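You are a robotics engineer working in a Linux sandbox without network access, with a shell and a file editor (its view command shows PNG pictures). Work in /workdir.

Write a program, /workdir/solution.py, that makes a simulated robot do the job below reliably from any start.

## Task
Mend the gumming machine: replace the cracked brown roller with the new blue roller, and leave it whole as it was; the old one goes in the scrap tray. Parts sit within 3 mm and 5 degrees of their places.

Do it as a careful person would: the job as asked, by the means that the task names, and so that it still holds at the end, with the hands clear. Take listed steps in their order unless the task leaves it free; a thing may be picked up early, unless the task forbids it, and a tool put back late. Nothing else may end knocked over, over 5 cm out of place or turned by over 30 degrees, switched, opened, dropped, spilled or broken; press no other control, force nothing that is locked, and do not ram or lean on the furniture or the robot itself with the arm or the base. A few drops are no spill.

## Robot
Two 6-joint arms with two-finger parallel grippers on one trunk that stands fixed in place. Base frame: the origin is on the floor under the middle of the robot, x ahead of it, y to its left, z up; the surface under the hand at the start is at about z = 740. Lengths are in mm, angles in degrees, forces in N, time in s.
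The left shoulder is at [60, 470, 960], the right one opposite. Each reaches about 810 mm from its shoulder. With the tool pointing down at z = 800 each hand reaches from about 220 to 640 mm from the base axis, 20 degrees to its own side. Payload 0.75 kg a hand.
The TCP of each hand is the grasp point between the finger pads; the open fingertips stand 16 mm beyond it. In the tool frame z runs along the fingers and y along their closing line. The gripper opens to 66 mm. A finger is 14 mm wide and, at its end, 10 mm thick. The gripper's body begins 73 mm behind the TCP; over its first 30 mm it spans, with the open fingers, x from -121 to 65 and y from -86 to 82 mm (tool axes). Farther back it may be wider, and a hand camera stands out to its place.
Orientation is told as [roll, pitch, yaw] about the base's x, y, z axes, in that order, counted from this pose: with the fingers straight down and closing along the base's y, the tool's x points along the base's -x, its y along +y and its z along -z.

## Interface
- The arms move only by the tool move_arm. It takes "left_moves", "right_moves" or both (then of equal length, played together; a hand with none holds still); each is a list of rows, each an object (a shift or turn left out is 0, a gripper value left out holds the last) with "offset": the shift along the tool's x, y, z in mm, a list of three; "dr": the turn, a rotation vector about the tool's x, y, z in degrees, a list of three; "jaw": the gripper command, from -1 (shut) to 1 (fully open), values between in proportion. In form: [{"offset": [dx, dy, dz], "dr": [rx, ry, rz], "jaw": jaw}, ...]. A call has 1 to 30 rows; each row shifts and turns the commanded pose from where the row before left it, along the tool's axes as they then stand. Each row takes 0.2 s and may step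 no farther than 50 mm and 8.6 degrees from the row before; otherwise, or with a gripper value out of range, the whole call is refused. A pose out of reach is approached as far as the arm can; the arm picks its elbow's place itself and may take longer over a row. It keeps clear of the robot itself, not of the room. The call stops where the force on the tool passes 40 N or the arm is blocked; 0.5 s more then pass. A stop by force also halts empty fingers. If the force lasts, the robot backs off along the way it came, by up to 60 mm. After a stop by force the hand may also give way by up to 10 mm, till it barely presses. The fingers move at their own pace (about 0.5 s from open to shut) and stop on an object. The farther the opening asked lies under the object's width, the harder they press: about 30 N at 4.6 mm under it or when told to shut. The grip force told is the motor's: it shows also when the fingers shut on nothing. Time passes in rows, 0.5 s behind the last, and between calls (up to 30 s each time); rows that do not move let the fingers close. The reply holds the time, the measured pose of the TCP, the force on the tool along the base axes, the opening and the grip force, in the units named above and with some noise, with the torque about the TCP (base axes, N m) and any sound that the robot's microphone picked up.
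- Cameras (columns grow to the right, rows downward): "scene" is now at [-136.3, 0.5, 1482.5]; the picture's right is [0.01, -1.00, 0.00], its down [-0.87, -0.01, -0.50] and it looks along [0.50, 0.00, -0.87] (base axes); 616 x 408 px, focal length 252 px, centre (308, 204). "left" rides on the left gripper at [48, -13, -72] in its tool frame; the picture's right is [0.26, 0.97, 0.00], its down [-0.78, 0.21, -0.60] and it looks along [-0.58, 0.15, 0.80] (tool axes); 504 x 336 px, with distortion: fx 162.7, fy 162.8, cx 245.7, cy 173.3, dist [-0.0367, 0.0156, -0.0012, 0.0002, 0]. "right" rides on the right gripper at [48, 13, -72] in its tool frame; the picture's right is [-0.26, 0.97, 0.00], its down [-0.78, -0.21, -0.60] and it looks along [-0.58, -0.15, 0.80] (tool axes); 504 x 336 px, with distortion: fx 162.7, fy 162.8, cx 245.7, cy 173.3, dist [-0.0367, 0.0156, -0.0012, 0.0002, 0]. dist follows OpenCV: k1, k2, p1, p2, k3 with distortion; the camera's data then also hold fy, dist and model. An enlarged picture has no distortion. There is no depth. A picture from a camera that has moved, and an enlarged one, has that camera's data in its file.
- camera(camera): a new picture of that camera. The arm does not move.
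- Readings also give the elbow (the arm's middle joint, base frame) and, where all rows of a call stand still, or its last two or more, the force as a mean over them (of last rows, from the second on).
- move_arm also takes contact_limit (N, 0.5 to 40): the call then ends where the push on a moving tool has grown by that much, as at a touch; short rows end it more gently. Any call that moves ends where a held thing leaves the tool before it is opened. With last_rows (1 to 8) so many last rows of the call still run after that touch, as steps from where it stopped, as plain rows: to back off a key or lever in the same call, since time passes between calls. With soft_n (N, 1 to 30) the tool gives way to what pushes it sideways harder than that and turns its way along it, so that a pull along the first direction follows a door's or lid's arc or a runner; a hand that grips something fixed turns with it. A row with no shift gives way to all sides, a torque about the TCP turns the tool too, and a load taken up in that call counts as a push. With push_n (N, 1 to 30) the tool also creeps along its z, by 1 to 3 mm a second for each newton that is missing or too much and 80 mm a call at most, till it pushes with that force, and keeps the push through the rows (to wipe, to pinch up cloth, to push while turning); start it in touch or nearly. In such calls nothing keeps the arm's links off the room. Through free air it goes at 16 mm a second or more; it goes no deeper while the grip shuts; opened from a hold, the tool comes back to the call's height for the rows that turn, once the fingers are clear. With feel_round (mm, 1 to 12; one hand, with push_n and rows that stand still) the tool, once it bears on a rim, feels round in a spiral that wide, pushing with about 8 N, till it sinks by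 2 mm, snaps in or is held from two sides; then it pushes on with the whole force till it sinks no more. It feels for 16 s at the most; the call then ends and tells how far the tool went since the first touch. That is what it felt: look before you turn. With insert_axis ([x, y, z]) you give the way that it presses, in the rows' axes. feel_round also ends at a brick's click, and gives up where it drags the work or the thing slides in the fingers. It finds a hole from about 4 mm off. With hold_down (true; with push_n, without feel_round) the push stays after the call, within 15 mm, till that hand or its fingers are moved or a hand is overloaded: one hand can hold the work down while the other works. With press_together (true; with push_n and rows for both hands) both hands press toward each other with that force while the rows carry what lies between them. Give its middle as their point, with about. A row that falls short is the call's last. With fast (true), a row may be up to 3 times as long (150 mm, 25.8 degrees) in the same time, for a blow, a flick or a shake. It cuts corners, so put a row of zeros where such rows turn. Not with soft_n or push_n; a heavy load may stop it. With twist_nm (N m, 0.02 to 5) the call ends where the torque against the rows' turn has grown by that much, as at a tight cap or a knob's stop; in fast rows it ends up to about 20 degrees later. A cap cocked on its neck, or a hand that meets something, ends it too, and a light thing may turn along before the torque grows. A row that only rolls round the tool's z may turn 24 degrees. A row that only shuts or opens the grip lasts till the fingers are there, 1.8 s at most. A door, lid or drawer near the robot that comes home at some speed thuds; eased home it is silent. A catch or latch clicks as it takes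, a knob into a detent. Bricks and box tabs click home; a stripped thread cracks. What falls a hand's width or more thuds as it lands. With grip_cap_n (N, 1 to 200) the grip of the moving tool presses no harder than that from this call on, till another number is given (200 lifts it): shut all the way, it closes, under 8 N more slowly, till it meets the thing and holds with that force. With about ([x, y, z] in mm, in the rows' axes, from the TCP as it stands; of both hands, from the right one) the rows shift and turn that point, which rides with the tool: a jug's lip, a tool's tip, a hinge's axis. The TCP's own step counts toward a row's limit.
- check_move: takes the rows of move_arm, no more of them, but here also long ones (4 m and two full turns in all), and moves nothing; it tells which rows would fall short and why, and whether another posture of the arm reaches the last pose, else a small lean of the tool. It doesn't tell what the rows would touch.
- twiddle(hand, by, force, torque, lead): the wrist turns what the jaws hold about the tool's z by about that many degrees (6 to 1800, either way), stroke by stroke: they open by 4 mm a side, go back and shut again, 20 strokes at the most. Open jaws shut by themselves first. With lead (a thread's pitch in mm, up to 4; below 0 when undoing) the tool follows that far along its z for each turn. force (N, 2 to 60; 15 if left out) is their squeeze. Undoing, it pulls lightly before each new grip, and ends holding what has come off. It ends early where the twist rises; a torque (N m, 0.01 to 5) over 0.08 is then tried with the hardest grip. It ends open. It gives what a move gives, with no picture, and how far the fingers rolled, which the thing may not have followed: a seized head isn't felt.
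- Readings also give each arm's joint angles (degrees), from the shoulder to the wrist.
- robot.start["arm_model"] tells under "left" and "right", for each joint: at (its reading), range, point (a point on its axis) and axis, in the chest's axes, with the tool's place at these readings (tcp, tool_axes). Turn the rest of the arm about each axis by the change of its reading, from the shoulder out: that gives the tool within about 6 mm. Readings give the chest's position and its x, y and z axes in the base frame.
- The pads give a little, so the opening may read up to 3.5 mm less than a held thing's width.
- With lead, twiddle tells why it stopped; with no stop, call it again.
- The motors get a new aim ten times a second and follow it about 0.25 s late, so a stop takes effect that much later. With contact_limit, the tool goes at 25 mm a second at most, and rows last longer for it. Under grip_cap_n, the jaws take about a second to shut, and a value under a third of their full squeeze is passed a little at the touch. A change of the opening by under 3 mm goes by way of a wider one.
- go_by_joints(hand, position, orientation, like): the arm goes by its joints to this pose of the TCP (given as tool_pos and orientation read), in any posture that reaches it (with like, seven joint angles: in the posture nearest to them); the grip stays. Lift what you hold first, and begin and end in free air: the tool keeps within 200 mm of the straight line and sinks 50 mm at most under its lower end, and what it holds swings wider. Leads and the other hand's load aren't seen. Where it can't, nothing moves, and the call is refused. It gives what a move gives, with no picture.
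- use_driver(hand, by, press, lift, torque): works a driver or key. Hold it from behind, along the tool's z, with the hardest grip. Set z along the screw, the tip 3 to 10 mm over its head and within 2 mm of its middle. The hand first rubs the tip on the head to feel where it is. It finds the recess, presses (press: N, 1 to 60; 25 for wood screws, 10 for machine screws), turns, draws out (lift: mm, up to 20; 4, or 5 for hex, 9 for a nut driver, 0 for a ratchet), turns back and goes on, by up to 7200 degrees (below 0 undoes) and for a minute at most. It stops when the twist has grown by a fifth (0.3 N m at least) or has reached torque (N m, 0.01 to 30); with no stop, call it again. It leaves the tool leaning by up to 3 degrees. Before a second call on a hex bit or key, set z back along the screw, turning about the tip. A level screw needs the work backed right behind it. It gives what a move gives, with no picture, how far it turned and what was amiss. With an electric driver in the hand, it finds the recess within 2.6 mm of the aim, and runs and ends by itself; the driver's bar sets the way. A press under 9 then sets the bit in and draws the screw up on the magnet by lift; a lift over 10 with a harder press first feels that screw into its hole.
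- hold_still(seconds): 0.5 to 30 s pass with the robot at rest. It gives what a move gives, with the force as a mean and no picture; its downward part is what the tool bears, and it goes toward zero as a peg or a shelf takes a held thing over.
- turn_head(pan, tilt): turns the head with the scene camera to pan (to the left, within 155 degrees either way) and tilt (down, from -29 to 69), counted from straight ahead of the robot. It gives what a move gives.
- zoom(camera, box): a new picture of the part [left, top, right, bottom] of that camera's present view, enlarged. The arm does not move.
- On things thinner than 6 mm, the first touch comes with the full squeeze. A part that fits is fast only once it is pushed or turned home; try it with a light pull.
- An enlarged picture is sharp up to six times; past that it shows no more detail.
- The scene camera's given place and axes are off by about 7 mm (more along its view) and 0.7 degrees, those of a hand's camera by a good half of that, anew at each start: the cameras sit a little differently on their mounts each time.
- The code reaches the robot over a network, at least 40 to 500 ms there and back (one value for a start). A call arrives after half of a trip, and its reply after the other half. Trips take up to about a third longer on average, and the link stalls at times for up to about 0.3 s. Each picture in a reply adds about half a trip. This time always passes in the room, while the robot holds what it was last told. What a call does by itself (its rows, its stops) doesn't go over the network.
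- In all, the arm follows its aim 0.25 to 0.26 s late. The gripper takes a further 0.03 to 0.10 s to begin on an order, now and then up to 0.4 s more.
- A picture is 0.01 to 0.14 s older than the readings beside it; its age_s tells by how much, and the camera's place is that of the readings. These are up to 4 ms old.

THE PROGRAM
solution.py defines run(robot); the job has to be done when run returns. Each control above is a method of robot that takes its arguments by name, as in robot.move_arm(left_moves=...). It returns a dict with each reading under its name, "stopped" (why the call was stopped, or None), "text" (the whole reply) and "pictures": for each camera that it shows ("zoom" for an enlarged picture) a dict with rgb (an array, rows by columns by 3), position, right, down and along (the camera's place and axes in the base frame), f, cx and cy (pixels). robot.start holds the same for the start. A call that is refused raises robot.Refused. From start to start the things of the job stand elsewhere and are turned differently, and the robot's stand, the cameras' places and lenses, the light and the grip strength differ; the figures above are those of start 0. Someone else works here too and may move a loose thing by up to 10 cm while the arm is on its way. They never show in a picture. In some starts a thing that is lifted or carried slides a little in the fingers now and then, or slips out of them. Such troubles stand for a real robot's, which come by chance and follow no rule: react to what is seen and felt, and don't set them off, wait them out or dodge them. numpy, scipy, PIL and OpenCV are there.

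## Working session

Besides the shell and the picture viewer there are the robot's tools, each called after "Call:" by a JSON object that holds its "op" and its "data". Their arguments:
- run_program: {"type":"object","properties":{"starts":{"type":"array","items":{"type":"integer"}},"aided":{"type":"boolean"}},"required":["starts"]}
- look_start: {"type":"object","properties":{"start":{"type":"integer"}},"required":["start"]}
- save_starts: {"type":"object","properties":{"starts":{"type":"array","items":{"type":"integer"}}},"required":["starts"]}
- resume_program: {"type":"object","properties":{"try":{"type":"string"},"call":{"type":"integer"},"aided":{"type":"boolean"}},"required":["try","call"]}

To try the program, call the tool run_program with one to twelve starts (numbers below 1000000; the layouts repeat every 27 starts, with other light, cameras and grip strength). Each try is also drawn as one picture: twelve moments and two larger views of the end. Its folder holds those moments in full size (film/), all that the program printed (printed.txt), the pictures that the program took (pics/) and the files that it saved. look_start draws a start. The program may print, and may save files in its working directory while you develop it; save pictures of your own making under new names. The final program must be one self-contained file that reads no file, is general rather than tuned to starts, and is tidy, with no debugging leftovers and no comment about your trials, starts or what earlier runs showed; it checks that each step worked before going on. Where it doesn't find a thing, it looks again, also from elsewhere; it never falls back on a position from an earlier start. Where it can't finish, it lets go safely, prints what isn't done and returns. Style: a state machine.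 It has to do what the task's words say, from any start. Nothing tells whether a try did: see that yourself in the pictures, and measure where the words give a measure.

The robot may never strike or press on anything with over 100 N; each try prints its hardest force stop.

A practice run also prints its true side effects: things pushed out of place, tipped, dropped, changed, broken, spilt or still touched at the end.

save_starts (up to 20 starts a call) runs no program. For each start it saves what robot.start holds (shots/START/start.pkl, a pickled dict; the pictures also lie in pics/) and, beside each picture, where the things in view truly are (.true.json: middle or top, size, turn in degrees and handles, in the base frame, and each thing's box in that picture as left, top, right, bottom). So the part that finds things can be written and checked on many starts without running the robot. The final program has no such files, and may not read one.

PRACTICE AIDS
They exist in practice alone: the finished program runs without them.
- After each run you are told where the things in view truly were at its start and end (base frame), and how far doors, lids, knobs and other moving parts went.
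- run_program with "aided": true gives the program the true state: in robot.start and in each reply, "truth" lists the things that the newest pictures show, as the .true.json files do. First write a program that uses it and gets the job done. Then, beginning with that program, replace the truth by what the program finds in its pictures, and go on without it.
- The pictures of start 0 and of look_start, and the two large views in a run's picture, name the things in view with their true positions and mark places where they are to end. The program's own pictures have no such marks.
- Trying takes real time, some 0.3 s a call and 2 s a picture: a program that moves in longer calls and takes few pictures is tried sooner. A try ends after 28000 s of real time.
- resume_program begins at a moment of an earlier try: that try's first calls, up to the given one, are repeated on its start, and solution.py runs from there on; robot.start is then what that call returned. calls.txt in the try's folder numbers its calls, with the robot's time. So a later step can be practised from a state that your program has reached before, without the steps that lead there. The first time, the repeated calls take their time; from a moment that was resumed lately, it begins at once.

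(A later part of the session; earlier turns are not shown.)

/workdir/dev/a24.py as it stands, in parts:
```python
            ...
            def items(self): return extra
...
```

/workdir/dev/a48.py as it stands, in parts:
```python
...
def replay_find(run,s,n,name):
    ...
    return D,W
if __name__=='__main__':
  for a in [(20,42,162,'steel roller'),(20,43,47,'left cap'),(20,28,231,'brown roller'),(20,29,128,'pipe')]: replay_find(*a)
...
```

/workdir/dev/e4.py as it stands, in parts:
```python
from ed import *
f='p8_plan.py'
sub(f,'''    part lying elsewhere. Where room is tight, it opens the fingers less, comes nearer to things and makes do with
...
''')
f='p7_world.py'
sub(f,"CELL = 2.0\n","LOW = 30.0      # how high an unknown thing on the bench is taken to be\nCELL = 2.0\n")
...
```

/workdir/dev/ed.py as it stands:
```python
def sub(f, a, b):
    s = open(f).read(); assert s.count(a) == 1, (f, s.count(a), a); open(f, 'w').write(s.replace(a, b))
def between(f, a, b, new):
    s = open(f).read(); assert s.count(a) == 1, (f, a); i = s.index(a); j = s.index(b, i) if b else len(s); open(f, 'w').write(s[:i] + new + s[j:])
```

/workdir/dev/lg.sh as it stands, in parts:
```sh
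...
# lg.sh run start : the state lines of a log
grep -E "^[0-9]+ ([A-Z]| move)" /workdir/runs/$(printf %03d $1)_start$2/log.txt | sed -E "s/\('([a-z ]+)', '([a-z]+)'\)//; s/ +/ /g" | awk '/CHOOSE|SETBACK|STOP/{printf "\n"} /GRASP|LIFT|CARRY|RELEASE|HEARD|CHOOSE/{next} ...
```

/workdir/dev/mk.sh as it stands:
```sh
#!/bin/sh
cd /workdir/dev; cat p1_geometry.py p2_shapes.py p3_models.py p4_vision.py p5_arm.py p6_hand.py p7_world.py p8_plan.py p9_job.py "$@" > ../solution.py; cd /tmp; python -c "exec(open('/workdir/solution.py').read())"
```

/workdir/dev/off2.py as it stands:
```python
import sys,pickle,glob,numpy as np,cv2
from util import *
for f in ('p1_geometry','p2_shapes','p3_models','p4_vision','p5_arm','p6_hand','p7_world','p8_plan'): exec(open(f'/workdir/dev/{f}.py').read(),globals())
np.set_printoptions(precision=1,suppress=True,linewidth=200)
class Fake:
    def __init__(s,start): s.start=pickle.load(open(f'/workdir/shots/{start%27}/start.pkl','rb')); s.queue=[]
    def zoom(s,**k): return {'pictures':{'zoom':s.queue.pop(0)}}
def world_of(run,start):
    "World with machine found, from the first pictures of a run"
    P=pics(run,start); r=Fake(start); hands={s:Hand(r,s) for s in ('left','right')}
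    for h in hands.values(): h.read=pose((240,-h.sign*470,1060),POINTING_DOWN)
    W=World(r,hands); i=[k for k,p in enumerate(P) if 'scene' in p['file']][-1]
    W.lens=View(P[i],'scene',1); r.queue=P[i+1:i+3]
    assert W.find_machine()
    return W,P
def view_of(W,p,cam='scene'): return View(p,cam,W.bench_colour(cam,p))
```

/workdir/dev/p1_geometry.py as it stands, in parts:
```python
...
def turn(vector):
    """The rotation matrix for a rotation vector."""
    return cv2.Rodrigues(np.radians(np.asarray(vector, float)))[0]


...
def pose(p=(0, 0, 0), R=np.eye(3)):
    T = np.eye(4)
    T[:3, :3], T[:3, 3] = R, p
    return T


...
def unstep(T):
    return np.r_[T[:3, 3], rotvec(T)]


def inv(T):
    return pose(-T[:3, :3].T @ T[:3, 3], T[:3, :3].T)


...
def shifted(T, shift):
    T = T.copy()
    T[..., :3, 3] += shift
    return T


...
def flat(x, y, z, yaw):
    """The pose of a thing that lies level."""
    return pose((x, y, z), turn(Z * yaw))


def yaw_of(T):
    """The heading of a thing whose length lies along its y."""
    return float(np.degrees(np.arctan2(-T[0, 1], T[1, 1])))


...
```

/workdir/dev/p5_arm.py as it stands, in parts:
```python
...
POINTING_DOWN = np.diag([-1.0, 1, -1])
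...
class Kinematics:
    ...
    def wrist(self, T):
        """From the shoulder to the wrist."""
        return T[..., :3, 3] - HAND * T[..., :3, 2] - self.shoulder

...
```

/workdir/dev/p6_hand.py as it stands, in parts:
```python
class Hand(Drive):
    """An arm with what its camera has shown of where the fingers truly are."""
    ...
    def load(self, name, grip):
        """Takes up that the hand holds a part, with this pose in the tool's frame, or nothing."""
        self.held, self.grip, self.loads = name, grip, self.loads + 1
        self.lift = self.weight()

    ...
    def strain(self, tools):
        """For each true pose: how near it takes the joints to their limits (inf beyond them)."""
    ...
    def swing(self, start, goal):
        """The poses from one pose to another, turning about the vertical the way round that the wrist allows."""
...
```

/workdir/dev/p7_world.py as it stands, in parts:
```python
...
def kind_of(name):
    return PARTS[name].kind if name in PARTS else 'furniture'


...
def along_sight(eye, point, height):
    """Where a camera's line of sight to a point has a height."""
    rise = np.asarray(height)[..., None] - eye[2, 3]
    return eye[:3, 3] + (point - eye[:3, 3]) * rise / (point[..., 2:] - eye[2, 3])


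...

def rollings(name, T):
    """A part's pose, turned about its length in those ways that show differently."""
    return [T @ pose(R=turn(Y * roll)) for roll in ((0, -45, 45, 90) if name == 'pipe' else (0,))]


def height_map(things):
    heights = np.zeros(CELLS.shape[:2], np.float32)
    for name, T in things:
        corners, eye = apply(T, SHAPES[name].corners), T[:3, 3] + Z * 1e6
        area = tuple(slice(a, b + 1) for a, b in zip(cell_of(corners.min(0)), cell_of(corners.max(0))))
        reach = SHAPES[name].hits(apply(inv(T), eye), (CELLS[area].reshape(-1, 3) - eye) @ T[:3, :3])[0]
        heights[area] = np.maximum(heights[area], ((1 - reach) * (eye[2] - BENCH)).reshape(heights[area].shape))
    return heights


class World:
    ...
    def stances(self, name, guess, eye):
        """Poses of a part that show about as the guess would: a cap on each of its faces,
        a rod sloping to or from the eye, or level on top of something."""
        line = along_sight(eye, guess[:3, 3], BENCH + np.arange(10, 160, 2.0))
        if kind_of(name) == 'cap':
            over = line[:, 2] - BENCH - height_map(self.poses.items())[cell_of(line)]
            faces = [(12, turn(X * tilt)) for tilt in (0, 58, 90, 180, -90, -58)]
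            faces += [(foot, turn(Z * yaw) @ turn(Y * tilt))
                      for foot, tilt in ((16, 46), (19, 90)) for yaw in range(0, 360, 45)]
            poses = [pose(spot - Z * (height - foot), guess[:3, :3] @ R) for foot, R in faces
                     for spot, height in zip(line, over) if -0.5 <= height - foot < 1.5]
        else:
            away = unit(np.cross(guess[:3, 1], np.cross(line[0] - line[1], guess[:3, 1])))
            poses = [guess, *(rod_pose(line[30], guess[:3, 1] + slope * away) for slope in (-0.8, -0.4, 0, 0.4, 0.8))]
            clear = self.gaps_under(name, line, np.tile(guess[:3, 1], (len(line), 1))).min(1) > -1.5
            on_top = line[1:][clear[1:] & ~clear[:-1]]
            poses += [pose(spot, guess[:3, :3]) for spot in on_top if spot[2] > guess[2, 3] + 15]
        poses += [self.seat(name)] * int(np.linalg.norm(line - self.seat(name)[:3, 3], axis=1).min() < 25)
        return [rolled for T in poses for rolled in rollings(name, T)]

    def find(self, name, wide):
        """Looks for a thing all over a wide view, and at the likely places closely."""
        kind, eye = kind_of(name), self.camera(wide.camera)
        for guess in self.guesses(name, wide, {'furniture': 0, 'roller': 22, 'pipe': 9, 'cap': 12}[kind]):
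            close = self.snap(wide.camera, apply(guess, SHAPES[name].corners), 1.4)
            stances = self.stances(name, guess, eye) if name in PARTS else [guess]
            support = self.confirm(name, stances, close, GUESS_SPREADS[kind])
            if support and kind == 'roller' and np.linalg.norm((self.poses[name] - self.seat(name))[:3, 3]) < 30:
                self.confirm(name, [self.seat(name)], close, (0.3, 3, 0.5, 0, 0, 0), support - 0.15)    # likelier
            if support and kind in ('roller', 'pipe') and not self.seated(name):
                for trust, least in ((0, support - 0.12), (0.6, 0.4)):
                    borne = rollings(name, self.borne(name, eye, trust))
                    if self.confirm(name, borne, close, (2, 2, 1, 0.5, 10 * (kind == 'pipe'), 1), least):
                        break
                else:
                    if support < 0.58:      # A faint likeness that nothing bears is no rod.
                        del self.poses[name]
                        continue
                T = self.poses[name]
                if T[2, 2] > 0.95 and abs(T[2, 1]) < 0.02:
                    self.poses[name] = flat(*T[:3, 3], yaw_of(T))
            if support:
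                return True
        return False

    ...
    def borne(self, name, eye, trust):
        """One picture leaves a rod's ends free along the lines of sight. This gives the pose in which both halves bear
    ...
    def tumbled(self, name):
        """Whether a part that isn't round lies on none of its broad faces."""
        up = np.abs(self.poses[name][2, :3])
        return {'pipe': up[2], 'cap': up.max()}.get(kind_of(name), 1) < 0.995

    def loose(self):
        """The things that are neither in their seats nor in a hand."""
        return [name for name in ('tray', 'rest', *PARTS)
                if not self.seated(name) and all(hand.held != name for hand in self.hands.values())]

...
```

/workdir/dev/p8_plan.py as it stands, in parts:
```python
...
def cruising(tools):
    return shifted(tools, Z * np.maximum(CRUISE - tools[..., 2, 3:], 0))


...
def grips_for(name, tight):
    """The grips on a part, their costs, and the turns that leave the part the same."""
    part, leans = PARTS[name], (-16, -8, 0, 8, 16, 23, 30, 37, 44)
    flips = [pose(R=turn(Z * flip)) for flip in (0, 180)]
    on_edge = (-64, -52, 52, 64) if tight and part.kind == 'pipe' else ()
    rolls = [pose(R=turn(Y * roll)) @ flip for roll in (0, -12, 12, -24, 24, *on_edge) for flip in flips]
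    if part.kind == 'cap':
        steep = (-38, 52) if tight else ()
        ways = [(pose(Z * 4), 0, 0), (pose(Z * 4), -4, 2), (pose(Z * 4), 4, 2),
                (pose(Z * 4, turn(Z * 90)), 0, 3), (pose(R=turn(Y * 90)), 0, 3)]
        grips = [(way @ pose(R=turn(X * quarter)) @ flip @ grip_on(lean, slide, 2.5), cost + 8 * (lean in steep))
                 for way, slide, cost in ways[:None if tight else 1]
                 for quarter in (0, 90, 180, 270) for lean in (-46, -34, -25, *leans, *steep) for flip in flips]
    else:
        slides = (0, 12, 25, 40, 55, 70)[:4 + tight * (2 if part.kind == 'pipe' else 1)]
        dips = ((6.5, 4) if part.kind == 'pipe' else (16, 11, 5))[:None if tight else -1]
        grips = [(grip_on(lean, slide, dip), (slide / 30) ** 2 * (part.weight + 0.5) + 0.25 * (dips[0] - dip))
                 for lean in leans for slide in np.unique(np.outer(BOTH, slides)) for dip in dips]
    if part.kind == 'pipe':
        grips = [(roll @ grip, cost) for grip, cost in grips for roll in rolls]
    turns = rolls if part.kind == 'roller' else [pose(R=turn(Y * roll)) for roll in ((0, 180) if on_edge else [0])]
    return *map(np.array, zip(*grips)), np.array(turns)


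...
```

Call:
{"op": "run_program", "data": {"starts": [8,3,11,6], "aided": true}}

```text
start 8: the program ran to its end; ended at 580 s after 361 calls; force stops 0; side effects: none; picture: runs/035_start8/film.png
truly, at the start (base frame, mm): new blue roller middle [351.0, 90.0, 758.0], turned 107.0 degrees; steel roller middle [452.0, 45.0, 819.0], turned -90.0 degrees; gum pipe middle [452.0, 45.0, 853.0], turned -90.0 degrees; keeper cap middle [452.0, 150.0, 874.0], turned -90.0 degrees; keeper cap middle [452.0, -60.0, 874.0], turned -90.0 degrees; cracked brown roller middle [452.0, 45.0, 786.0], turned -90.0 degrees; scrap top [416.0, -224.0, 744.0], turned -92.0 degrees; scrap tray middle [416.0, -224.0, 757.0], turned -92.0 degrees; roller rest middle [437.0, 373.0, 750.0], turned -80.0 degrees
truly, at the end (base frame, mm): new blue roller middle [351.0, 90.0, 758.0], turned 107.0 degrees; steel roller middle [452.0, 45.0, 819.0], turned -90.0 degrees; gum pipe middle [452.0, 45.0, 853.0], turned -90.0 degrees; keeper cap middle [452.0, 150.0, 874.0], turned -90.0 degrees; keeper cap middle [452.0, -60.0, 874.0], turned -90.0 degrees; cracked brown roller middle [452.0, 45.0, 786.0], turned -90.0 degrees; scrap top [416.0, -224.0, 744.0], turned -92.0 degrees; test plate middle [377.0, -433.0, 749.0], turned -90.0 degrees; roller rest middle [437.0, 373.0, 750.0], turned -80.0 degrees; head clamp bar middle [502.0, -433.0, 746.0], turned -90.0 degrees; scrap tray middle [416.0, -224.0, 757.0], turned -92.0 degrees; tail clamp bar middle [557.0, -455.0, 747.0], turned -90.0 degrees
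The machine is whole again with the blue roller in it, and the brown one is in the scrap tray.
calls 361 cpu 163

start 3: the program ran to its end; ended at 525 s after 340 calls; force stops 0; side effects: none; picture: runs/035_start3/film.png
truly, at the start (base frame, mm): new blue roller middle [400.0, 179.0, 767.0], turned 27.0 degrees; steel roller middle [452.0, -105.0, 819.0], turned -90.0 degrees; gum pipe middle [452.0, -105.0, 853.0], turned -90.0 degrees; keeper cap middle [452.0, 0.0, 874.0], turned -90.0 degrees; keeper cap middle [452.0, -210.0, 874.0], turned -90.0 degrees; cracked brown roller middle [452.0, -105.0, 786.0], turned -90.0 degrees; scrap top [442.0, -386.0, 744.0], turned -92.0 degrees; scrap tray middle [442.0, -386.0, 757.0], turned -92.0 degrees; roller rest middle [463.0, 178.0, 750.0], turned -79.0 degrees; leaflet middle [750.0, -160.0, 873.0], turned -98.0 degrees
truly, at the end (base frame, mm): new blue roller middle [400.0, 179.0, 767.0], turned 27.0 degrees; steel roller middle [452.0, -105.0, 819.0], turned -90.0 degrees; gum pipe middle [452.0, -105.0, 853.0], turned -90.0 degrees; keeper cap middle [452.0, 0.0, 874.0], turned -90.0 degrees; keeper cap middle [452.0, -210.0, 874.0], turned -90.0 degrees; cracked brown roller middle [452.0, -105.0, 786.0], turned -90.0 degrees; scrap top [442.0, -386.0, 744.0], turned -92.0 degrees; test plate middle [377.0, -583.0, 749.0], turned -90.0 degrees; scrap tray middle [442.0, -386.0, 757.0], turned -92.0 degrees; head clamp bar middle [502.0, -583.0, 746.0], turned -90.0 degrees
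The machine is whole again with the blue roller in it, and the brown one is in the scrap tray.
calls 340 cpu 154

start 11: the program ran to its end; ended at 712 s after 357 calls; force stops 0; side effects: none; picture: runs/035_start11/film.png
truly, at the start (base frame, mm): new blue roller middle [469.0, 263.0, 767.0], turned -11.0 degrees; steel roller middle [452.0, -55.0, 819.0], turned -90.0 degrees; gum pipe middle [452.0, -55.0, 853.0], turned -90.0 degrees; keeper cap middle [452.0, 50.0, 874.0], turned -90.0 degrees; keeper cap middle [452.0, -160.0, 874.0], turned -90.0 degrees; cracked brown roller middle [452.0, -55.0, 786.0], turned -90.0 degrees; scrap top [430.0, -303.0, 744.0], turned -82.0 degrees; roller rest middle [448.0, 261.0, 750.0], turned -97.0 degrees; scrap tray middle [430.0, -303.0, 757.0], turned -82.0 degrees
truly, at the end (base frame, mm): new blue roller middle [469.0, 263.0, 767.0], turned -11.0 degrees; steel roller middle [452.0, -55.0, 819.0], turned -90.0 degrees; gum pipe middle [452.0, -55.0, 853.0], turned -90.0 degrees; keeper cap middle [452.0, 50.0, 874.0], turned -90.0 degrees; keeper cap middle [452.0, -160.0, 874.0], turned -90.0 degrees; cracked brown roller middle [452.0, -55.0, 786.0], turned -90.0 degrees; scrap top [430.0, -303.0, 744.0], turned -82.0 degrees; test plate middle [377.0, -533.0, 749.0], turned -90.0 degrees; scrap tray middle [430.0, -303.0, 757.0], turned -82.0 degrees; head clamp bar middle [502.0, -533.0, 746.0], turned -90.0 degrees; roller rest middle [448.0, 261.0, 750.0], turned -97.0 degrees; tail clamp bar middle [557.0, -555.0, 747.0], turned -90.0 degrees
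The machine is whole again with the blue roller in it, and the brown one is in the scrap tray.
calls 357 cpu 183

start 6: the program ran to its end; ended at 448 s after 218 calls; force stops 0; side effects: none; picture: runs/035_start6/film.png
truly, at the start (base frame, mm): new blue roller middle [363.0, 107.0, 758.0], turned -107.0 degrees; steel roller middle [452.0, -5.0, 819.0], turned -90.0 degrees; gum pipe middle [452.0, -5.0, 853.0], turned -90.0 degrees; keeper cap middle [452.0, 100.0, 874.0], turned -90.0 degrees; keeper cap middle [452.0, -110.0, 874.0], turned -90.0 degrees; cracked brown roller middle [452.0, -5.0, 786.0], turned -90.0 degrees; scrap top [446.0, -234.0, 744.0], turned -96.0 degrees; scrap tray middle [446.0, -234.0, 757.0], turned -96.0 degrees; roller rest middle [423.0, 299.0, 750.0], turned -83.0 degrees
truly, at the end (base frame, mm): new blue roller middle [363.0, 107.0, 758.0], turned -107.0 degrees; steel roller middle [452.0, -5.0, 819.0], turned -90.0 degrees; gum pipe middle [283.0, -19.0, 754.0], turned -93.0 degrees; keeper cap middle [461.0, 173.0, 752.0], turned -120.0 degrees; keeper cap middle [454.0, -334.0, 752.0], turned -91.0 degrees; cracked brown roller middle [452.0, -5.0, 786.0], turned -90.0 degrees; scrap top [446.0, -234.0, 744.0], turned -96.0 degrees; test plate middle [377.0, -483.0, 749.0], turned -90.0 degrees; roller rest middle [423.0, 299.0, 750.0], turned -83.0 degrees; head clamp bar middle [502.0, -483.0, 746.0], turned -90.0 degrees; tail clamp bar middle [557.0, -505.0, 747.0], turned -90.0 degrees; scrap tray middle [446.0, -234.0, 757.0], turned -96.0 degrees
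Not done: the pipe, the left cap, the right cap
calls 218 cpu 162
```

```bash
cd /workdir/dev; for s in 8 3 11 6; do echo == $s; grep -a -E "^[0-9]+ (SETBACK|FLIP|STOP| move (pipe|steel)|  pose pipe)" ../runs/035_start$s/log.txt | sed -E "s/ +/ /g" | uniq -f1 | cut -c1-150 | tail -n +3 | head -22; done; grep -a -E "^1[3-6][0-9]   fit .* pipe" ../runs/035_start6/log.txt | sed -E "s/ +/ /g" | cut -c1-200 | tail -12
```

```text
== 8
91 move pipe left cost 8.3 take [ -8.5 -26.9 122.4 -91. 41.5 -8. ] put [ 57.6 182.4 26.7 -10. 3.2 -32.7] 0.3s
136 pose pipe [ 34.9 179. 9.1] 77.5 err[ 2.9 1. -4.9 -0.6] tilt 89/90
136 move pipe left cost 25.2 take [ 38.8 183.3 19.7 -12.6 -4.7 -24.9] put [-164.7 -18.1 26.7 -90. 24. 0.4] 6.4s
178 pose pipe [-148. -8.4 9. ] 0.7 err[-0. -0.4 -0. -0.4]
178 move pipe left cost 3.8 take [-147.6 -22.3 19.1 -89.3 0.2 -8. ] put [ 0. -13.9 123.2 -91. -0. -8. ] 0.2s
265 pose pipe [ 0. -0.4 113. ] -1.0 err[ 0. -0.4 0. 0. ]
== 3
88 move pipe right cost 10.4 take [ 6.6 -24.3 124.5 89.5 -28.7 16. ] put [-123.1 22.5 25.6 80. 44.8 9.3] 0.5s
133 pose pipe [-82.9 42. 8.8] -8.0 err[ 0.1 0. -0.2 -0.5]
133 move pipe right cost 7.2 take [-84.9 45.3 20.3 82. 11.9 -1.6] put [-122.5 33. 20.4 90. 12. 0.1] 7.4s
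177 pose pipe [-119.8 30.6 9. ] -0.2 err[-0.8 -0.4 0. 0.3]
177 move pipe right cost 1.4 take [-119.8 32.5 19.2 89.8 -0. 8. ] put [ -0. 1.9 123.2 89.5 0. 8. ] 0.2s
250 pose pipe [ 0. -0.1 113. ] -0.5 err[ 0. -0.1 0. 0. ]
== 11
96 move pipe left cost 10.6 take [ -8.5 23.1 122.4 -90.3 41.5 -8. ] put [-153.4 218.2 26.7 -90. -31.6 -8.2] 0.6s
140 pose pipe [-155.5 195.9 9.6] 3.6 err[ 2.5 0.9 -4.4 -0.1] tilt 88/90
140 move pipe left cost 21.5 take [-150.1 194.4 21.1 -86.2 -23.7 -9.3] put [-105.1 -1.9 27.6 -90. 23.8 -7.9] 13.3s
180 pose pipe [-97.8 -4.1 8.8] -0.3 err[ 0.2 -0.1 -0.2 0. ]
180 move pipe right cost 4.2 take [-100.2 -1.1 20.3 89.7 12. 0. ] put [ -2.4 3. 124.4 89.7 12. 0. ] 2.1s
235 pose pipe [ -0. 0.3 113. ] -0.3 err[-0. 0.3 0. 0. ]
== 6
95 move pipe right cost 14.4 take [ -7.8 -22. 121.7 90.4 42. 0. ] put [-164. -37. 25.9 90. -32. 0.2] 0.3s
141 pose pipe [-166.9 -15.2 9.2] -2.6 err[ 2.1 -1.2 -4.8 0. ] tilt 88/90
141 move pipe right cost 24.4 take [-162.1 -25.6 20.8 87.4 -23.8 9.2] put [-165.2 -10.1 27.6 90. 23.8 7.8] 3.7s
150 move pipe right cost 26.7 take [-178.6 -51.7 19. 87.7 17.2 -1.4] put [-155.5 -37. 26.7 90. -24. 0.2] 3.9s
154 move pipe right cost 23.4 take [-163.4 -23.5 22.4 88. -26.1 9.8] put [-165.2 -10.1 27.6 90. 23.8 7.8] 4.1s
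160 move pipe right cost 23.9 take [-176. -37.3 22.2 87.6 14.2 6.8] put [-155. -23.2 27.6 90. -23.7 8.2] 4.0s
164 move pipe right cost 23.5 take [-163.4 -23.6 22.3 87.9 -26.3 9.8] put [-165.2 -10.1 27.6 90. 23.8 7.8] 4.4s
170 move pipe right cost 25.3 take [-177.1 -36.9 21.4 88.7 18.2 5.7] put [-155. -23.2 27.6 90. -23.7 8.2] 3.7s
174 move pipe right cost 23.0 take [-163.6 -23.3 22.6 87.8 -25.5 9.6] put [-165.2 -10.1 27.6 90. 23.8 7.8] 3.8s
180 move pipe right cost 26.7 take [-178.1 -36.4 20.4 88.8 20.6 5.7] put [-155. -23.2 27.6 90. -23.7 8.2] 4.0s
184 move pipe right cost 22.7 take [-163.7 -23. 22.9 87.6 -25.3 9.4] put [-165.2 -10.1 27.6 90. 23.8 7.8] 4.2s
192 move pipe left cost 31.2 take [-180.9 -69.8 19.9 -90.9 18.3 -18.2] put [-155. -55.7 28.1 -90. -23.1 -15.8] 3.5s
198 move pipe right cost 23.2 take [-164.9 -25.3 22.1 86.4 -24.8 8.1] put [-165.2 -10.1 27.6 90. 23.8 7.8] 3.5s
207 move pipe right cost 23.8 take [-176.2 -38.6 22.5 88.1 15.1 6. ] put [-155. -23.2 27.6 90. -23.7 8.2] 3.6s
211 move pipe right cost 23.3 take [-163.6 -24.3 22.5 88. -26.1 9.9] put [-165.2 -10.1 27.6 90. 23.8 7.8] 3.7s
217 move pipe right cost 23.3 take [-162.4 -26.2 23.6 86.8 -36.9 7.7] put [-165.2 -10.1 27.6 90. 23.8 7.8] 0.0s
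141 fit [104] pipe sc 0.79 pip0.80/172 x [-0.1 -0.7 0.2 -0. -1.4 -0. ] err[ 2.1 -1.2 -4.8 0. ] tilt 88/90 0.4s
141 fit [105] pipe sc 0.77 pip0.78/157 x [ -0.1 0. 0.1 0. -20.7 -0. ] err[ 2.2 -0.5 -4.9 0. ] tilt 20/90 0.4s
141 fit [106] pipe sc 0.79 pip0.79/159 x [-0.1 0. 0.2 0. 5.6 0. ] err[ 2.2 -0.5 -4.8 0. ] tilt 39/90 0.3s
141 fit [107] pipe sc 0.75 pip0.75/165 x [-0.1 -0.5 0.1 -0. -5.4 -0. ] err[ 2.2 -1. -4.9 0. ] tilt 39/90 0.4s
141 fit [108] pipe sc 0.79 pip0.80/172 x [-0.1 -0.7 0.3 -0. -1.4 -0. ] err[ 2.1 -1.2 -4.7 0. ] tilt 88/90 0.4s
146 fit [112] pipe sc 0.82 res0.77/93 mac0.86/25 pip0.89/75 x [ 0.4 -0.1 -0.5 0. -0.1 0.1 -2.8 0.4 3.1 0.4 3.8 0. ] err[-0.6 -0.7 -1.7 0. ] tilt 92/90 0.6s
150 fit [113] pipe sc 0.66 res0.58/48 mac0.46/17 pip0.77/81 x [-0.1 -0. 0.3 -0.2 0.3 0. -3.6 -0.5 -4.9 -1. 6.4 0.1] err[-4.3 -1. -6.6 0.2] tilt 98/90 0.6s
154 fit [115] pipe sc 0.80 pip0.90/94 ste0.42/10 res0.77/110 mac0.81/95 x [ 0.1 0.2 -0.1 -0.2 -0.4 0. 4.5 2.2 3.8 1.2 -7.9 0. ] err[ 0.4 1. -2.8 0.3] tilt 90/90 1.0s
158 fit [117] pipe sc 0.83 res0.79/94 mac0.85/21 pip0.90/78 x [ 0.2 0. 0. 0.2 -0.2 0.2 -1. -0.5 1.4 -0.9 0.7 -0.1] err[-0.6 0.6 -1.4 0.2] tilt 91/90 0.6s
160 fit [118] pipe sc 0.63 res0.57/45 mac0.49/16 pip0.71/80 x [-0.1 0.1 0.1 -0. 0.2 0. -2.1 -1.1 -3. -0.2 10.5 -0.1] err[-2.8 -0.4 -4.3 0.1] tilt 102/90 0.5s
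164 fit [120] pipe sc 0.81 pip0.90/85 ste0.48/8 res0.76/119 mac0.87/58 x [ -0.2 -0.4 0. 0.1 0.1 0. 3. 1.5 1.4 1.1 -11. 0. ] err[ 0.3 0.9 -2.9 0.2] tilt 91/90 0.9s
168 fit [122] pipe sc 0.83 res0.81/95 mac0.85/25 pip0.89/78 x [ 0.1 0.1 -0.1 0.2 -0. 0.1 -0.9 -0.6 1.6 -0.8 1.3 -0. ] err[-0.6 0.4 -1.3 0.2] tilt 92/90 0.6s
```

```bash
cd /workdir/dev; python - <<'E'
from ed import *
between('p7_world.py','def rollings(name, T):','def height_map','''def rollings(name, T, eye):
    """A part's pose as seen from an eye, turned about its length in those ways that show differently.
    On its edge, the pipe stands higher."""
    ways = ((0, 0), (-45, 0), (45, 0), (90, 5))[:None if name == 'pipe' else 1]
    return [pose(along_sight(eye, T[:3, 3], T[2, 3] + rise), T[:3, :3] @ turn(Y * roll)) for roll, rise in ways]


''')
sub('p7_world.py',"for rolled in rollings(name, T)]","for rolled in rollings(name, T, eye)]")
sub('p7_world.py',"rollings(name, self.borne(name, eye, trust))","rollings(name, self.borne(name, eye, trust), eye)")
sub('p7_world.py','''                if T[2, 2] > 0.95 and abs(T[2, 1]) < 0.02:
                    self.poses[name] = flat(*T[:3, 3], yaw_of(T))
''','''                if np.abs(T[2, :3]).max() > 0.95 and abs(T[2, 1]) < 0.02:
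                    self.poses[name] = flat(*T[:3, 3], yaw_of(T)) @ pose(R=turn(Y * 90 * (abs(T[2, 0]) > 0.95)))
''')
between('p7_world.py','''        """Whether a part that isn't round lies''','    def loose','''        """Whether a part that isn't round lies on none of its faces."""
        return kind_of(name) in ('pipe', 'cap') and np.abs(self.poses[name][2, :3]).max() < 0.995

''')
sub('p8_plan.py',"(-64, -52, 52, 64)","(-64, -54, 54, 64)")
E
cat > a88.py <<'E'
exec(open('a48.py').read().split("if __name__")[0])
for a in [(35,8,136),(35,11,140),(35,6,141),(35,3,133),(35,8,178),(35,11,180),(34,21,144),(34,3,225),(28,154,130),(22,43,131),(22,46,128),(22,28,121)][int(sys.argv[1])::2]: replay_find(*a,'pipe')
E
(python a88.py 0 > o0.txt & python a88.py 1 > o1.txt; wait); cat o0.txt o1.txt | grep -v "^\[" | sed 's/ brass 0.00\/0//g' | cut -c1-150
```

```text
35 8 136 pipe True [ 30.8 177.5  13.9] tilt 90 was [ 34.9 179.    9.1] 0.83/159 | 0.83/159 | 0.83/160 | 0.83/160
35 6 141 pipe True [-169.4  -14.5   14. ] tilt 90 was [-166.9  -15.2    9.2] 0.91/170 | 0.91/172 | 0.91/172 | 0.90/172
35 8 178 pipe True [-148.    -8.4    9. ] tilt 0 was [-148.    -8.4    9. ] 0.80/172 | 0.80/172 | 0.80/172 | 0.80/172
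35 11 140 pipe True [-157.8  195.2   13.8] tilt 90 was [-155.5  195.9    9.6] 0.91/157 | 0.90/157 | 0.90/157 | 0.90/157
35 3 133 pipe True [-82.9  42.    8.8] tilt 0 was [-82.9  42.    8.8] 0.85/173 | 0.85/173 | 0.84/174 | 0.84/174
35 11 180 pipe True [-97.8  -4.1   8.8] tilt 0 was [-97.8  -4.1   8.8] 0.87/173 | 0.87/173 | 0.87/173 | 0.87/173
34 3 225 pipe True [-145.2   24.4    8.9] tilt 0 was [-145.2   24.4    8.9] 0.88/173 | 0.88/173 | 0.87/173 | 0.87/173
22 43 131 pipe True [-72.3  48.3   8.8] tilt 0 was [-72.3  48.3   8.8] 0.80/173 | 0.80/173 | 0.81/168 | 0.81/168
22 28 121 pipe True [-24.7  -4.8 138. ] tilt 0 was [ 10.8 -16.8  99.4] 0.75/186 | 0.75/186 | 0.75/186 | 0.75/186Traceback (most recent call last):
  File "/workdir/dev/a88.py", line 2, in <module>
    for a in [(35,8,136),(35,11,140),(35,6,141),(35,3,133),(35,8,178),(35,11,180),(34,21,144),(34,3,225),(28,154,130),(22,43,131),(22,46,128),(22,28,121)][int(sys.argv[1])::2]: replay_find(*a,'pipe')
                                                                                                                                                                                 ~~~~~~~~~~~^^^^^^^^^^^
  File "<string>", line 10, in replay_find
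  File "<string>", line 5, in state_at
  File "<string>", line 13, in restore
  File "<string>", line 6, in __init__
FileNotFoundError: [Errno 2] No such file or directory: '/workdir/shots/21/start.pkl'
```

```bash
cd /workdir/dev; sed -i "s/shots\/{start%27}\/start.pkl/shots\/{start%27 if start%27<20 else 0}\/start.pkl/" off2.py; ./mk.sh devlog.py edge.py
```

```text
(no output)
```

Call:
{"op": "run_program", "data": {"starts": [6,9,21], "aided": true}}

```text
start 6: the program ran to its end; ended at 796 s after 582 calls; force stops 0; side effects: none; picture: runs/036_start6/film.png
truly, at the start (base frame, mm): new blue roller middle [363.0, 107.0, 758.0], turned -107.0 degrees; steel roller middle [452.0, -5.0, 819.0], turned -90.0 degrees; gum pipe middle [452.0, -5.0, 853.0], turned -90.0 degrees; keeper cap middle [452.0, 100.0, 874.0], turned -90.0 degrees; keeper cap middle [452.0, -110.0, 874.0], turned -90.0 degrees; cracked brown roller middle [452.0, -5.0, 786.0], turned -90.0 degrees; scrap top [446.0, -234.0, 744.0], turned -96.0 degrees; scrap tray middle [446.0, -234.0, 757.0], turned -96.0 degrees; roller rest middle [423.0, 299.0, 750.0], turned -83.0 degrees
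truly, at the end (base frame, mm): new blue roller middle [371.0, 105.0, 758.0], turned -107.0 degrees; steel roller middle [452.0, -5.0, 819.0], turned -90.0 degrees; gum pipe middle [276.0, 228.0, 749.0], turned -77.0 degrees; keeper cap middle [460.0, 175.0, 752.0], turned -121.0 degrees; keeper cap middle [454.0, -334.0, 752.0], turned -91.0 degrees; cracked brown roller middle [452.0, -5.0, 786.0], turned -90.0 degrees; scrap top [446.0, -234.0, 744.0], turned -96.0 degrees; test plate middle [377.0, -483.0, 749.0], turned -90.0 degrees; roller rest middle [423.0, 299.0, 750.0], turned -83.0 degrees; head clamp bar middle [502.0, -483.0, 746.0], turned -90.0 degrees; tail clamp bar middle [557.0, -505.0, 747.0], turned -90.0 degrees; scrap tray middle [446.0, -234.0, 757.0], turned -96.0 degrees
lay: something is in the way of the pipe
lay: something is in the way of the pipe
lay: something is in the way of the pipe
lay: something is in the way of the pipe
lay: something is in the way of the pipe
lay: something is in the way of the pipe
lay: something is in the way of the pipe
lay: something is in the way of the pipe
lay: something is in the way of the pipe
lay: something is in the way of the pipe
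lay: something is in the way of the pipe
lay: something is in the way of the pipe
lay: something is in the way of the pipe
Not done: the pipe, the left cap, the right cap
calls 582 cpu 137

start 9: the program ran to its end; ended at 564 s after 344 calls; force stops 0; side effects: none; picture: runs/036_start9/film.png
truly, at the start (base frame, mm): new blue roller middle [425.0, 198.0, 767.0], turned -18.0 degrees; steel roller middle [452.0, -55.0, 819.0], turned -90.0 degrees; gum pipe middle [452.0, -55.0, 853.0], turned -90.0 degrees; keeper cap middle [452.0, 50.0, 874.0], turned -90.0 degrees; keeper cap middle [452.0, -160.0, 874.0], turned -90.0 degrees; cracked brown roller middle [452.0, -55.0, 786.0], turned -90.0 degrees; scrap top [517.0, -299.0, 744.0], turned -107.0 degrees; roller rest middle [446.0, 228.0, 750.0], turned -108.0 degrees; scrap tray middle [517.0, -299.0, 757.0], turned -107.0 degrees; leaflet middle [756.0, 42.0, 873.0], turned -92.0 degrees; test plate middle [377.0, -533.0, 749.0], turned -90.0 degrees
truly, at the end (base frame, mm): new blue roller middle [425.0, 198.0, 767.0], turned -18.0 degrees; steel roller middle [452.0, -55.0, 819.0], turned -90.0 degrees; gum pipe middle [452.0, -55.0, 853.0], turned -90.0 degrees; keeper cap middle [452.0, 50.0, 874.0], turned -90.0 degrees; keeper cap middle [452.0, -160.0, 874.0], turned -90.0 degrees; cracked brown roller middle [452.0, -55.0, 786.0], turned -90.0 degrees; scrap top [517.0, -299.0, 744.0], turned -107.0 degrees; test plate middle [377.0, -533.0, 749.0], turned -90.0 degrees; head clamp bar middle [502.0, -533.0, 746.0], turned -90.0 degrees; roller rest middle [446.0, 228.0, 750.0], turned -108.0 degrees
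The machine is whole again with the blue roller in it, and the brown one is in the scrap tray.
calls 344 cpu 162

start 21: the program ran to its end; ended at 1086 s after 471 calls; force stops 0; side effects: none; picture: runs/036_start21/film.png
truly, at the start (base frame, mm): new blue roller middle [333.0, 252.0, 770.0], turned -92.0 degrees; steel roller middle [452.0, -55.0, 819.0], turned -90.0 degrees; gum pipe middle [452.0, -55.0, 853.0], turned -90.0 degrees; keeper cap middle [452.0, 50.0, 874.0], turned -90.0 degrees; keeper cap middle [452.0, -160.0, 874.0], turned -90.0 degrees; cracked brown roller middle [452.0, -55.0, 786.0], turned -90.0 degrees; scrap top [500.0, -290.0, 744.0], turned -84.0 degrees; roller rest middle [408.0, 250.0, 750.0], turned -92.0 degrees; scrap tray middle [500.0, -290.0, 757.0], turned -84.0 degrees; leaflet middle [742.0, 32.0, 873.0], turned -92.0 degrees
truly, at the end (base frame, mm): new blue roller middle [333.0, 252.0, 770.0], turned -92.0 degrees; steel roller middle [452.0, -55.0, 819.0], turned -90.0 degrees; gum pipe middle [315.0, -308.0, 754.0], turned -90.0 degrees; keeper cap middle [391.0, 125.0, 752.0], turned -120.0 degrees; keeper cap middle [453.0, -397.0, 752.0], turned -91.0 degrees; cracked brown roller middle [452.0, -55.0, 786.0], turned -90.0 degrees; scrap top [500.0, -290.0, 744.0], turned -84.0 degrees; roller rest middle [408.0, 250.0, 750.0], turned -92.0 degrees
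reach: the pipe isn't where it was
grasp: the pipe isn't between the fingers
grasp: the pipe isn't between the fingers
grasp: the pipe isn't between the fingers
grasp: the pipe isn't between the fingers
grasp: the pipe isn't between the fingers
grasp: the pipe isn't between the fingers
grasp: the pipe isn't between the fingers
grasp: the pipe isn't between the fingers
grasp: the pipe isn't between the fingers
grasp: the pipe isn't between the fingers
grasp: the pipe isn't between the fingers
reach: the pipe isn't where it was
Not done: the pipe, the left cap, the right cap
calls 471 cpu 421
```

```bash
cd /workdir/dev; for s in 6 9 21; do echo == $s; grep -a -E "^[0-9]+ (SETBACK|FLIP|STOP| move (pipe|steel)|  pose pipe)" ../runs/036_start$s/log.txt | sed -E "s/ +/ /g" | uniq -f1 | cut -c1-150 | tail -n +3 | head -17; done
```

```text
== 6
95 move pipe left cost 14.6 take [ -8.5 23.1 122.4 -89.6 41.5 -8. ] put [-163.1 188.1 26.7 -90. -31.7 -7.8] 0.3s
136 pose pipe [-172.9 165.1 13.8] 2.1 err[ 0.1 0.1 -0.2 -0.3] tilt 90/90
136 move pipe left cost 20.7 take [-167.3 163.4 25.2 -87.9 -25.5 -8.7] put [-165.2 -1.8 27.6 -90. 23.7 -8.2] 3.1s
165 SETBACK something is in the way of the pipe
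192 pose pipe [-108.5 283.1 186.6] -0.8 err[ 1.5 5.1 -0.4 0.8] tilt 41/39
192 move pipe left cost 20.7 take [-113.4 281.4 198.3 -90.6 22.1 -8.8] put [-165.2 -1.8 27.6 -90. 23.7 -8.2] 1.8s
201 SETBACK something is in the way of the pipe
227 pose pipe [-111.7 278.1 185.6] 15.1 err[ 0.3 4.1 -0.4 0.7] tilt 40/38
227 move pipe left cost 20.7 take [-116.1 275.2 197.3 -74.5 24.6 -2.8] put [-165.2 -1.8 27.6 -90. 23.7 -8.2] 1.8s
235 SETBACK something is in the way of the pipe
261 pose pipe [-106.2 278.8 184.6] 0.8 err[ 0.8 3.8 -0.4 0.4] tilt 44/41
261 move pipe left cost 20.7 take [-110.4 277.2 196.6 -88.8 19.5 -8.9] put [-165.2 -1.8 27.6 -90. 23.7 -8.2] 1.8s
269 SETBACK something is in the way of the pipe
289 pose pipe [-106. 278.5 187.3] 2.2 err[ 1. 1.5 -0.7 -0.2] tilt 42/39
289 move pipe left cost 20.7 take [-110.5 276.8 199.2 -87.1 21.3 -9. ] put [-165.2 -1.8 27.6 -90. 23.7 -8.2] 1.9s
298 SETBACK something is in the way of the pipe
318 pose pipe [-106. 271.9 191.4] 15.1 err[ 1. -0.1 0.4 -0.3] tilt 39/35
== 9
97 move pipe right cost 9.3 take [ -7.8 -22. 121.7 89.7 42. 0. ] put [-143.7 -202. 25.9 90. -32. -0.1] 0.5s
139 pose pipe [-151.4 -179.6 14. ] -2.7 err[-0.4 -0.6 -0. -0.5] tilt 90/90
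139 move pipe right cost 18.8 take [-145.7 -175.7 25.2 87.3 -26.1 -6.9] put [-124.3 -130.1 27.4 80. 21.9 -11.8] 11.6s
176 pose pipe [-113.5 -133.4 8.9] -10.1 err[-0.5 -0.4 -0.1 0.1]
176 move pipe right cost 2.9 take [-115.2 -143.4 19.1 79.9 1.4 7.9] put [ 0. -10.1 123.2 89.7 -0. 8. ] 0.2s
239 pose pipe [ -0. 0.6 113. ] -0.3 err[-0. 0.6 0. 0. ]
== 21
103 move pipe right cost 12.5 take [ -7.8 3. 121.7 90.2 42. 0. ] put [-143.8 -162. 25.9 90. -32. 0.1] 0.5s
145 pose pipe [-147.3 -165.2 13.9] -0.2 err[-0.3 -0.2 -0.1 -0.4] tilt 90/90
145 move pipe right cost 20.4 take [-142.2 -162.3 24.4 89.8 -26. 0.2] put [-144.7 -42. 26.7 90. 24. -0.1] 10.2s
151 SETBACK the pipe isn't where it was
159 pose pipe [-137.6 -253.7 13.9] -0.2 err[-0.6 -0.7 -0.1 -0.4] tilt 90/90
159 move pipe right cost 22.1 take [-145.2 -248.6 24.5 89.8 34.3 -16.2] put [-136.8 -39.9 28.6 90. -13.5 -15.9] 11.1s
179 SETBACK the pipe isn't between the fingers
186 pose pipe [-138.4 -253.5 14. ] -0.0 err[-1.4 -0.5 -0. -0.3] tilt 90/90
186 move pipe right cost 22.2 take [-145.8 -261.4 24.1 90. 35.6 -8.2] put [-137. 7.1 28.1 90. -13.9 -7.9] 10.8s
206 SETBACK the pipe isn't between the fingers
213 pose pipe [-138.3 -253.3 13.9] -0.0 err[-1.3 -0.3 -0.1 -0.3] tilt 90/90
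213 move pipe right cost 22.3 take [-145.7 -261.2 24. 90. 35.6 -8.2] put [-137. 7.1 28.1 90. -13.9 -7.9] 12.1s
233 SETBACK the pipe isn't between the fingers
240 pose pipe [-138.2 -253.4 13.7] 0.0 err[-1.2 -0.4 -0.3 -0.2] tilt 90/90
240 move pipe right cost 22.4 take [-145.6 -261.3 23.9 90. 35.6 -8.2] put [-137. 7.1 28.1 90. -13.9 -7.9] 14.0s
260 SETBACK the pipe isn't between the fingers
267 pose pipe [-137.9 -253.4 13.5] 0.1 err[-0.9 -0.4 -0.5 -0.1] tilt 89/90
```

```bash
cd /workdir/dev; grep -a -E "^(15[3-9]|16[0-6]) " ../runs/036_start6/log.txt | sed -E "s/ +/ /g" | cut -c1-150 | tail -14; echo; grep -a -E "^(16[4-9]|17[0-9]) " ../runs/036_start21/log.txt | sed -E "s/ +/ /g" | cut -c1-190; python - <<'E'
import pickle
D=pickle.load(open('/workdir/runs/036_start21/log.pkl','rb'))
for i in range(170,182):
    n,kw,r=D['log'][i]; print(i+1,n,r.get('right_opening'),r.get('right_grasp_force'),r.get('right_ft_force'))
E
```

```text
158 fit [121] tray sc 0.75 tra0.78/62 x [ 0. 0. -0.] err[ 0.5 -0.5 -0.2] 0.1s
158 fit [122] rest sc 0.59 res0.60/132 x [ 0. 0. -0.] err[ -0.2 0.2 -10. -0.1] 0.2s
158 fit [123] blue roller sc 0.02 blu0.02/8 bra0.00/4 x [-0. 0. 0.] err[-0.6 -0. -0.3 0.1] 0.1s
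158 fit [124] left cap sc 0.64 lef0.73/13 x [-0.1 0.1 0. ] err[-0.8 -0.8 0. 0.7] 0.1s
158 fit [125] right cap sc 0.64 rig0.73/13 x [-0. -0. -0.] err[-1.4 -1.3 0. -0.1] 0.1s
158 LAY ('pipe', 'left')
160 creep [-157.2 2.5 30.7] miss [2.9 2.4 0.8 0.5 0. 0.5] lift 0.5 op 16.4
161 creep [-156.4 1.3 25.5] miss [ 3.6 1.5 0.6 0.1 0.8 -0.1] lift 0.4 op 16.4
162 creep [-156.4 1. 25.3] miss [ 3.6 1.3 3.1 0. 0.8 -0.2] lift 0.4 op 16.4
163 creep [-156.3 0.9 25.2] miss [ 3.7 1.2 3. 0. 0.8 -0.2] lift -0.7 op 16.4
164 creep [-156.3 1. 25.1] miss [ 3.7 1.3 2.9 0. 0.8 -0.2] lift -1.8 op 16.4
165 creep [-156.3 1.2 25. ] miss [ 3.7 1.4 2.8 0.1 0.8 -0.2] lift -2.8 op 16.4
165 SETBACK something is in the way of the pipe
165 RECOVER ('pipe', 'left')

164 nudge [-166.3 -246.9 88.4] miss [-0.5 1.5 0.6 -0.3 0.2 0.2] lift 0.0 op 50.4
165 fit [186] pipe sc 0.72 pip0.90/90 mac0.63/115 bro0.23/6 ste0.34/4 bra0.16/3 x [-0.2 0. -0.1 -0.1 -0.3 0. -0.6 0.3 0. -0. 0.2] err[-1.2 -0.5 -0. -0.2] tilt 90/90 0.6s
167 nudge [-168.6 -250. 79.9] miss [-5.3 -1.9 30.9 -0.8 1.5 -0.3] lift 0.0 op 50.4
168 nudge [-170.1 -251.8 79. ] miss [-6.8 -3.7 30. -0.9 2.1 -0.9] lift 0.0 op 50.4
169 fit [187] pipe sc 0.70 pip0.85/96 mac0.61/104 bro0.26/6 x [-0.1 0.1 -0.1 -0. -0. 0.1 0. -0. 0. -0. -0.1] err[-1.1 -0.5 -0. -0.3] tilt 89/90 0.6s
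170 not slid pipe [0. 0. 0.] err[-1.1 -0.5 -0. -0.3] tilt 89/90
171 fit [188] tray sc 0.85 tra0.88/53 x [-0.5 -0.2 -0.1] err[ 0.1 -1.4 0.3] 0.1s
171 fit [189] rest sc 0.74 res0.75/128 x [ 0. 0. -0.] err[ 0.2 -0.3 -10. 0.3] 0.2s
171 fit [190] blue roller sc 0.63 blu0.72/14 bra0.65/7 x [-0. -0. 0.] err[-0.2 -0.7 0.5 0.3] 0.1s
171 fit [191] left cap sc 0.60 lef0.68/14 x [0.1 0. 0. ] err[-0.3 -0.3 0. 0.2] 0.1s
171 fit [192] right cap sc 0.54 rig0.70/6 x [-0.1 -0. -0. ] err[-1.1 -1.5 0. 0.2] 0.1s
171 GRASP ('pipe', 'right')
174 nudge [-152.4 -246. 51.7] miss [-3.8 2.2 23. 0.2 1.7 -0.6] lift 0.0 op 26.2
175 nudge [-153.9 -246.4 51.1] miss [-5.3 1.8 22.4 -0.1 2.3 -0.4] lift 0.0 op 26.2
176 nudge [-153.9 -246.3 51.1] miss [-5.3 1.9 22.4 -0.1 2.3 -0.4] lift 0.0 op 26.2
177 creep [-151.6 -247.3 58.4] miss [-5.9 1. 12.3 -0.3 2.3 -0. ] lift 0.0 op 26.2
178 creep [-151. -247.5 64.7] miss [-5.4 0.8 11.2 -0.4 2.5 0. ] lift -2.5 op 26.2
179 SETBACK the pipe isn't between the fingers
179 RECOVER ('pipe', 'right')
171 zoom None None None
172 move_arm 26.2 0.1 [-1.1, -1.0, -2.2]
173 move_arm 26.2 0.2 [-2.2, -2.1, 2.3]
174 move_arm 26.2 0.1 [0.0, 0.3, -3.2]
175 move_arm 26.2 0.0 [0.3, 1.0, -3.3]
176 move_arm 26.2 0.0 [-0.1, -1.0, -0.3]
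177 move_arm 26.2 0.1 [-0.2, 0.9, -4.5]
178 move_arm 26.2 0.1 [-0.2, 2.3, -4.5]
179 move_arm 0.0 25.5 [-0.9, -0.3, -1.2]
180 move_arm 0.0 25.7 [-1.1, -0.7, -2.6]
181 move_arm 0.0 25.6 [-0.2, -0.7, -3.8]
182 move_arm 27.3 0.1 [0.4, -0.6, -4.4]
```

```bash
cd /workdir/dev; cat > probe_self.py <<'E'
import pickle
def run(robot):
    rng = np.random.default_rng(1); out = []
    for side in ('right', 'left'):
        h = Hand(robot, side)
        h.run([pose((380, -h.sign * 200, 950), POINTING_DOWN)])
        for k in range(330):
            while True:
                R = turn(Z * rng.uniform(-180, 180)) @ turn(X * rng.choice([0, rng.uniform(-40, 40)])) @ turn(Y * rng.uniform(-46, 46)) @ POINTING_DOWN
                T = pose((rng.uniform(235, 370), -h.sign * rng.uniform(-150, 480), rng.uniform(755, 800)), R)
                if R[2, 2] < -0.6 and np.isfinite(h.strain(T)) and np.isfinite(h.strain(cruising(T))) and (h.wrist(T) + h.shoulder)[0] < 270: break
            rows, last = [], h.aim
            for G in [*h.swing(h.aim, shifted(T, Z * 60)), T]:
                c = unstep(inv(last) @ G); rows.append({'offset': c[:3].tolist(), 'dr': c[3:].tolist()}); last = G
            try: r = robot.check_move(**{side + '_moves': rows})
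            except robot.Refused as e: print('refused', e); continue
            out.append((side, T, len(rows), r['text'], {k: v for k, v in r.items() if k not in ('text', 'pictures')}))
        h.run([pose((240, -h.sign * 470, 1060), POINTING_DOWN)])
    pickle.dump(out, open('self.pkl', 'wb'))
    print(len(out), out[0][4].keys())
E
./mk.sh probe_self.py
```

```text
(no output)
```

Call:
{"op": "run_program", "data": {"starts": [21], "aided": true}}

```text
start 21: the program ran to its end; ended at 145 s after 664 calls; force stops 0; side effects: none; picture: runs/037_start21/film.png
truly, at the start (base frame, mm): new blue roller middle [333.0, 252.0, 770.0], turned -92.0 degrees; steel roller middle [452.0, -55.0, 819.0], turned -90.0 degrees; gum pipe middle [452.0, -55.0, 853.0], turned -90.0 degrees; keeper cap middle [452.0, 50.0, 874.0], turned -90.0 degrees; keeper cap middle [452.0, -160.0, 874.0], turned -90.0 degrees; cracked brown roller middle [452.0, -55.0, 786.0], turned -90.0 degrees; scrap top [500.0, -290.0, 744.0], turned -84.0 degrees; roller rest middle [408.0, 250.0, 750.0], turned -92.0 degrees; scrap tray middle [500.0, -290.0, 757.0], turned -84.0 degrees; leaflet middle [742.0, 32.0, 873.0], turned -92.0 degrees
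truly, at the end (base frame, mm): new blue roller middle [333.0, 252.0, 770.0], turned -92.0 degrees; steel roller middle [452.0, -55.0, 819.0], turned -90.0 degrees; gum pipe middle [452.0, -55.0, 853.0], turned -90.0 degrees; keeper cap middle [452.0, 50.0, 874.0], turned -90.0 degrees; keeper cap middle [452.0, -160.0, 874.0], turned -90.0 degrees; cracked brown roller middle [452.0, -55.0, 786.0], turned -90.0 degrees; scrap top [500.0, -290.0, 744.0], turned -84.0 degrees; test plate middle [377.0, -533.0, 749.0], turned -90.0 degrees; head clamp bar middle [502.0, -533.0, 746.0], turned -90.0 degrees; roller rest middle [408.0, 250.0, 750.0], turned -92.0 degrees; scrap tray middle [500.0, -290.0, 757.0], turned -84.0 degrees
660 dict_keys(['stopped', 'every row is in reach', 'truth'])
```

```bash
cd /workdir/dev; cat > a89.py <<'E'
exec(open('off2.py').read())
import re,collections
O=pickle.load(open('/workdir/runs/037_start21/self.pkl','rb'))
c=collections.Counter(re.sub(r'-?\d+(\.\d+)?','N',o[3])[:330] for o in O)
for t,n in c.most_common(7): print(n,repr(t))
print([o[3] for o in O if 'every row' not in o[3]][:2])
E
python a89.py
```

```text
410 'every row is in reach'
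93 "right hand would fall short: row N (row N: the arm would meet the robot's body; short by N mm and N degrees; no clear posture reaches the last pose from here; it does with the tool turned by [N, N, N] degrees about the base axes)"
89 "left hand would fall short: row N (row N: the arm would meet the robot's body; short by N mm and N degrees; no clear posture reaches the last pose from here; it does with the tool turned by [N, N, N] degrees about the base axes)"
13 "left hand would fall short: row N, N (row N: the arm would meet the robot's body; short by N mm and N degrees; no clear posture reaches the last pose from here; it does with the tool turned by [N, N, N] degrees about the base axes)"
7 'right hand would fall short: row N, N, N, N, N, N, N, N (row N: the arm would meet the other arm; short by N mm and N degrees; no clear posture reaches the last pose from here; it does with the tool turned by [N, N, N] degrees about the base axes)'
5 "right hand would fall short: row N, N (row N: the arm would meet the robot's body; short by N mm and N degrees; no clear posture reaches the last pose from here)"
5 "right hand would fall short: row N, N (row N: the arm would meet the robot's body; short by N mm and N degrees; no clear posture reaches the last pose from here; it does with the tool turned by [N, N, N] degrees about the base axes)"
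["right hand would fall short: row 6 (row 6: the arm would meet the robot's body; short by 34.0 mm and 0.0 degrees; no clear posture reaches the last pose from here; it does with the tool turned by [-2.0, 12.0, -9.0] degrees about the base axes)", "right hand would fall short: row 2 (row 2: the arm would meet the robot's body; short by 31.0 mm and 0.0 degrees; no clear posture reaches the last pose from here; it does with the tool turned by [-5.0, 13.0, -6.0] degrees about the base axes)"]
```

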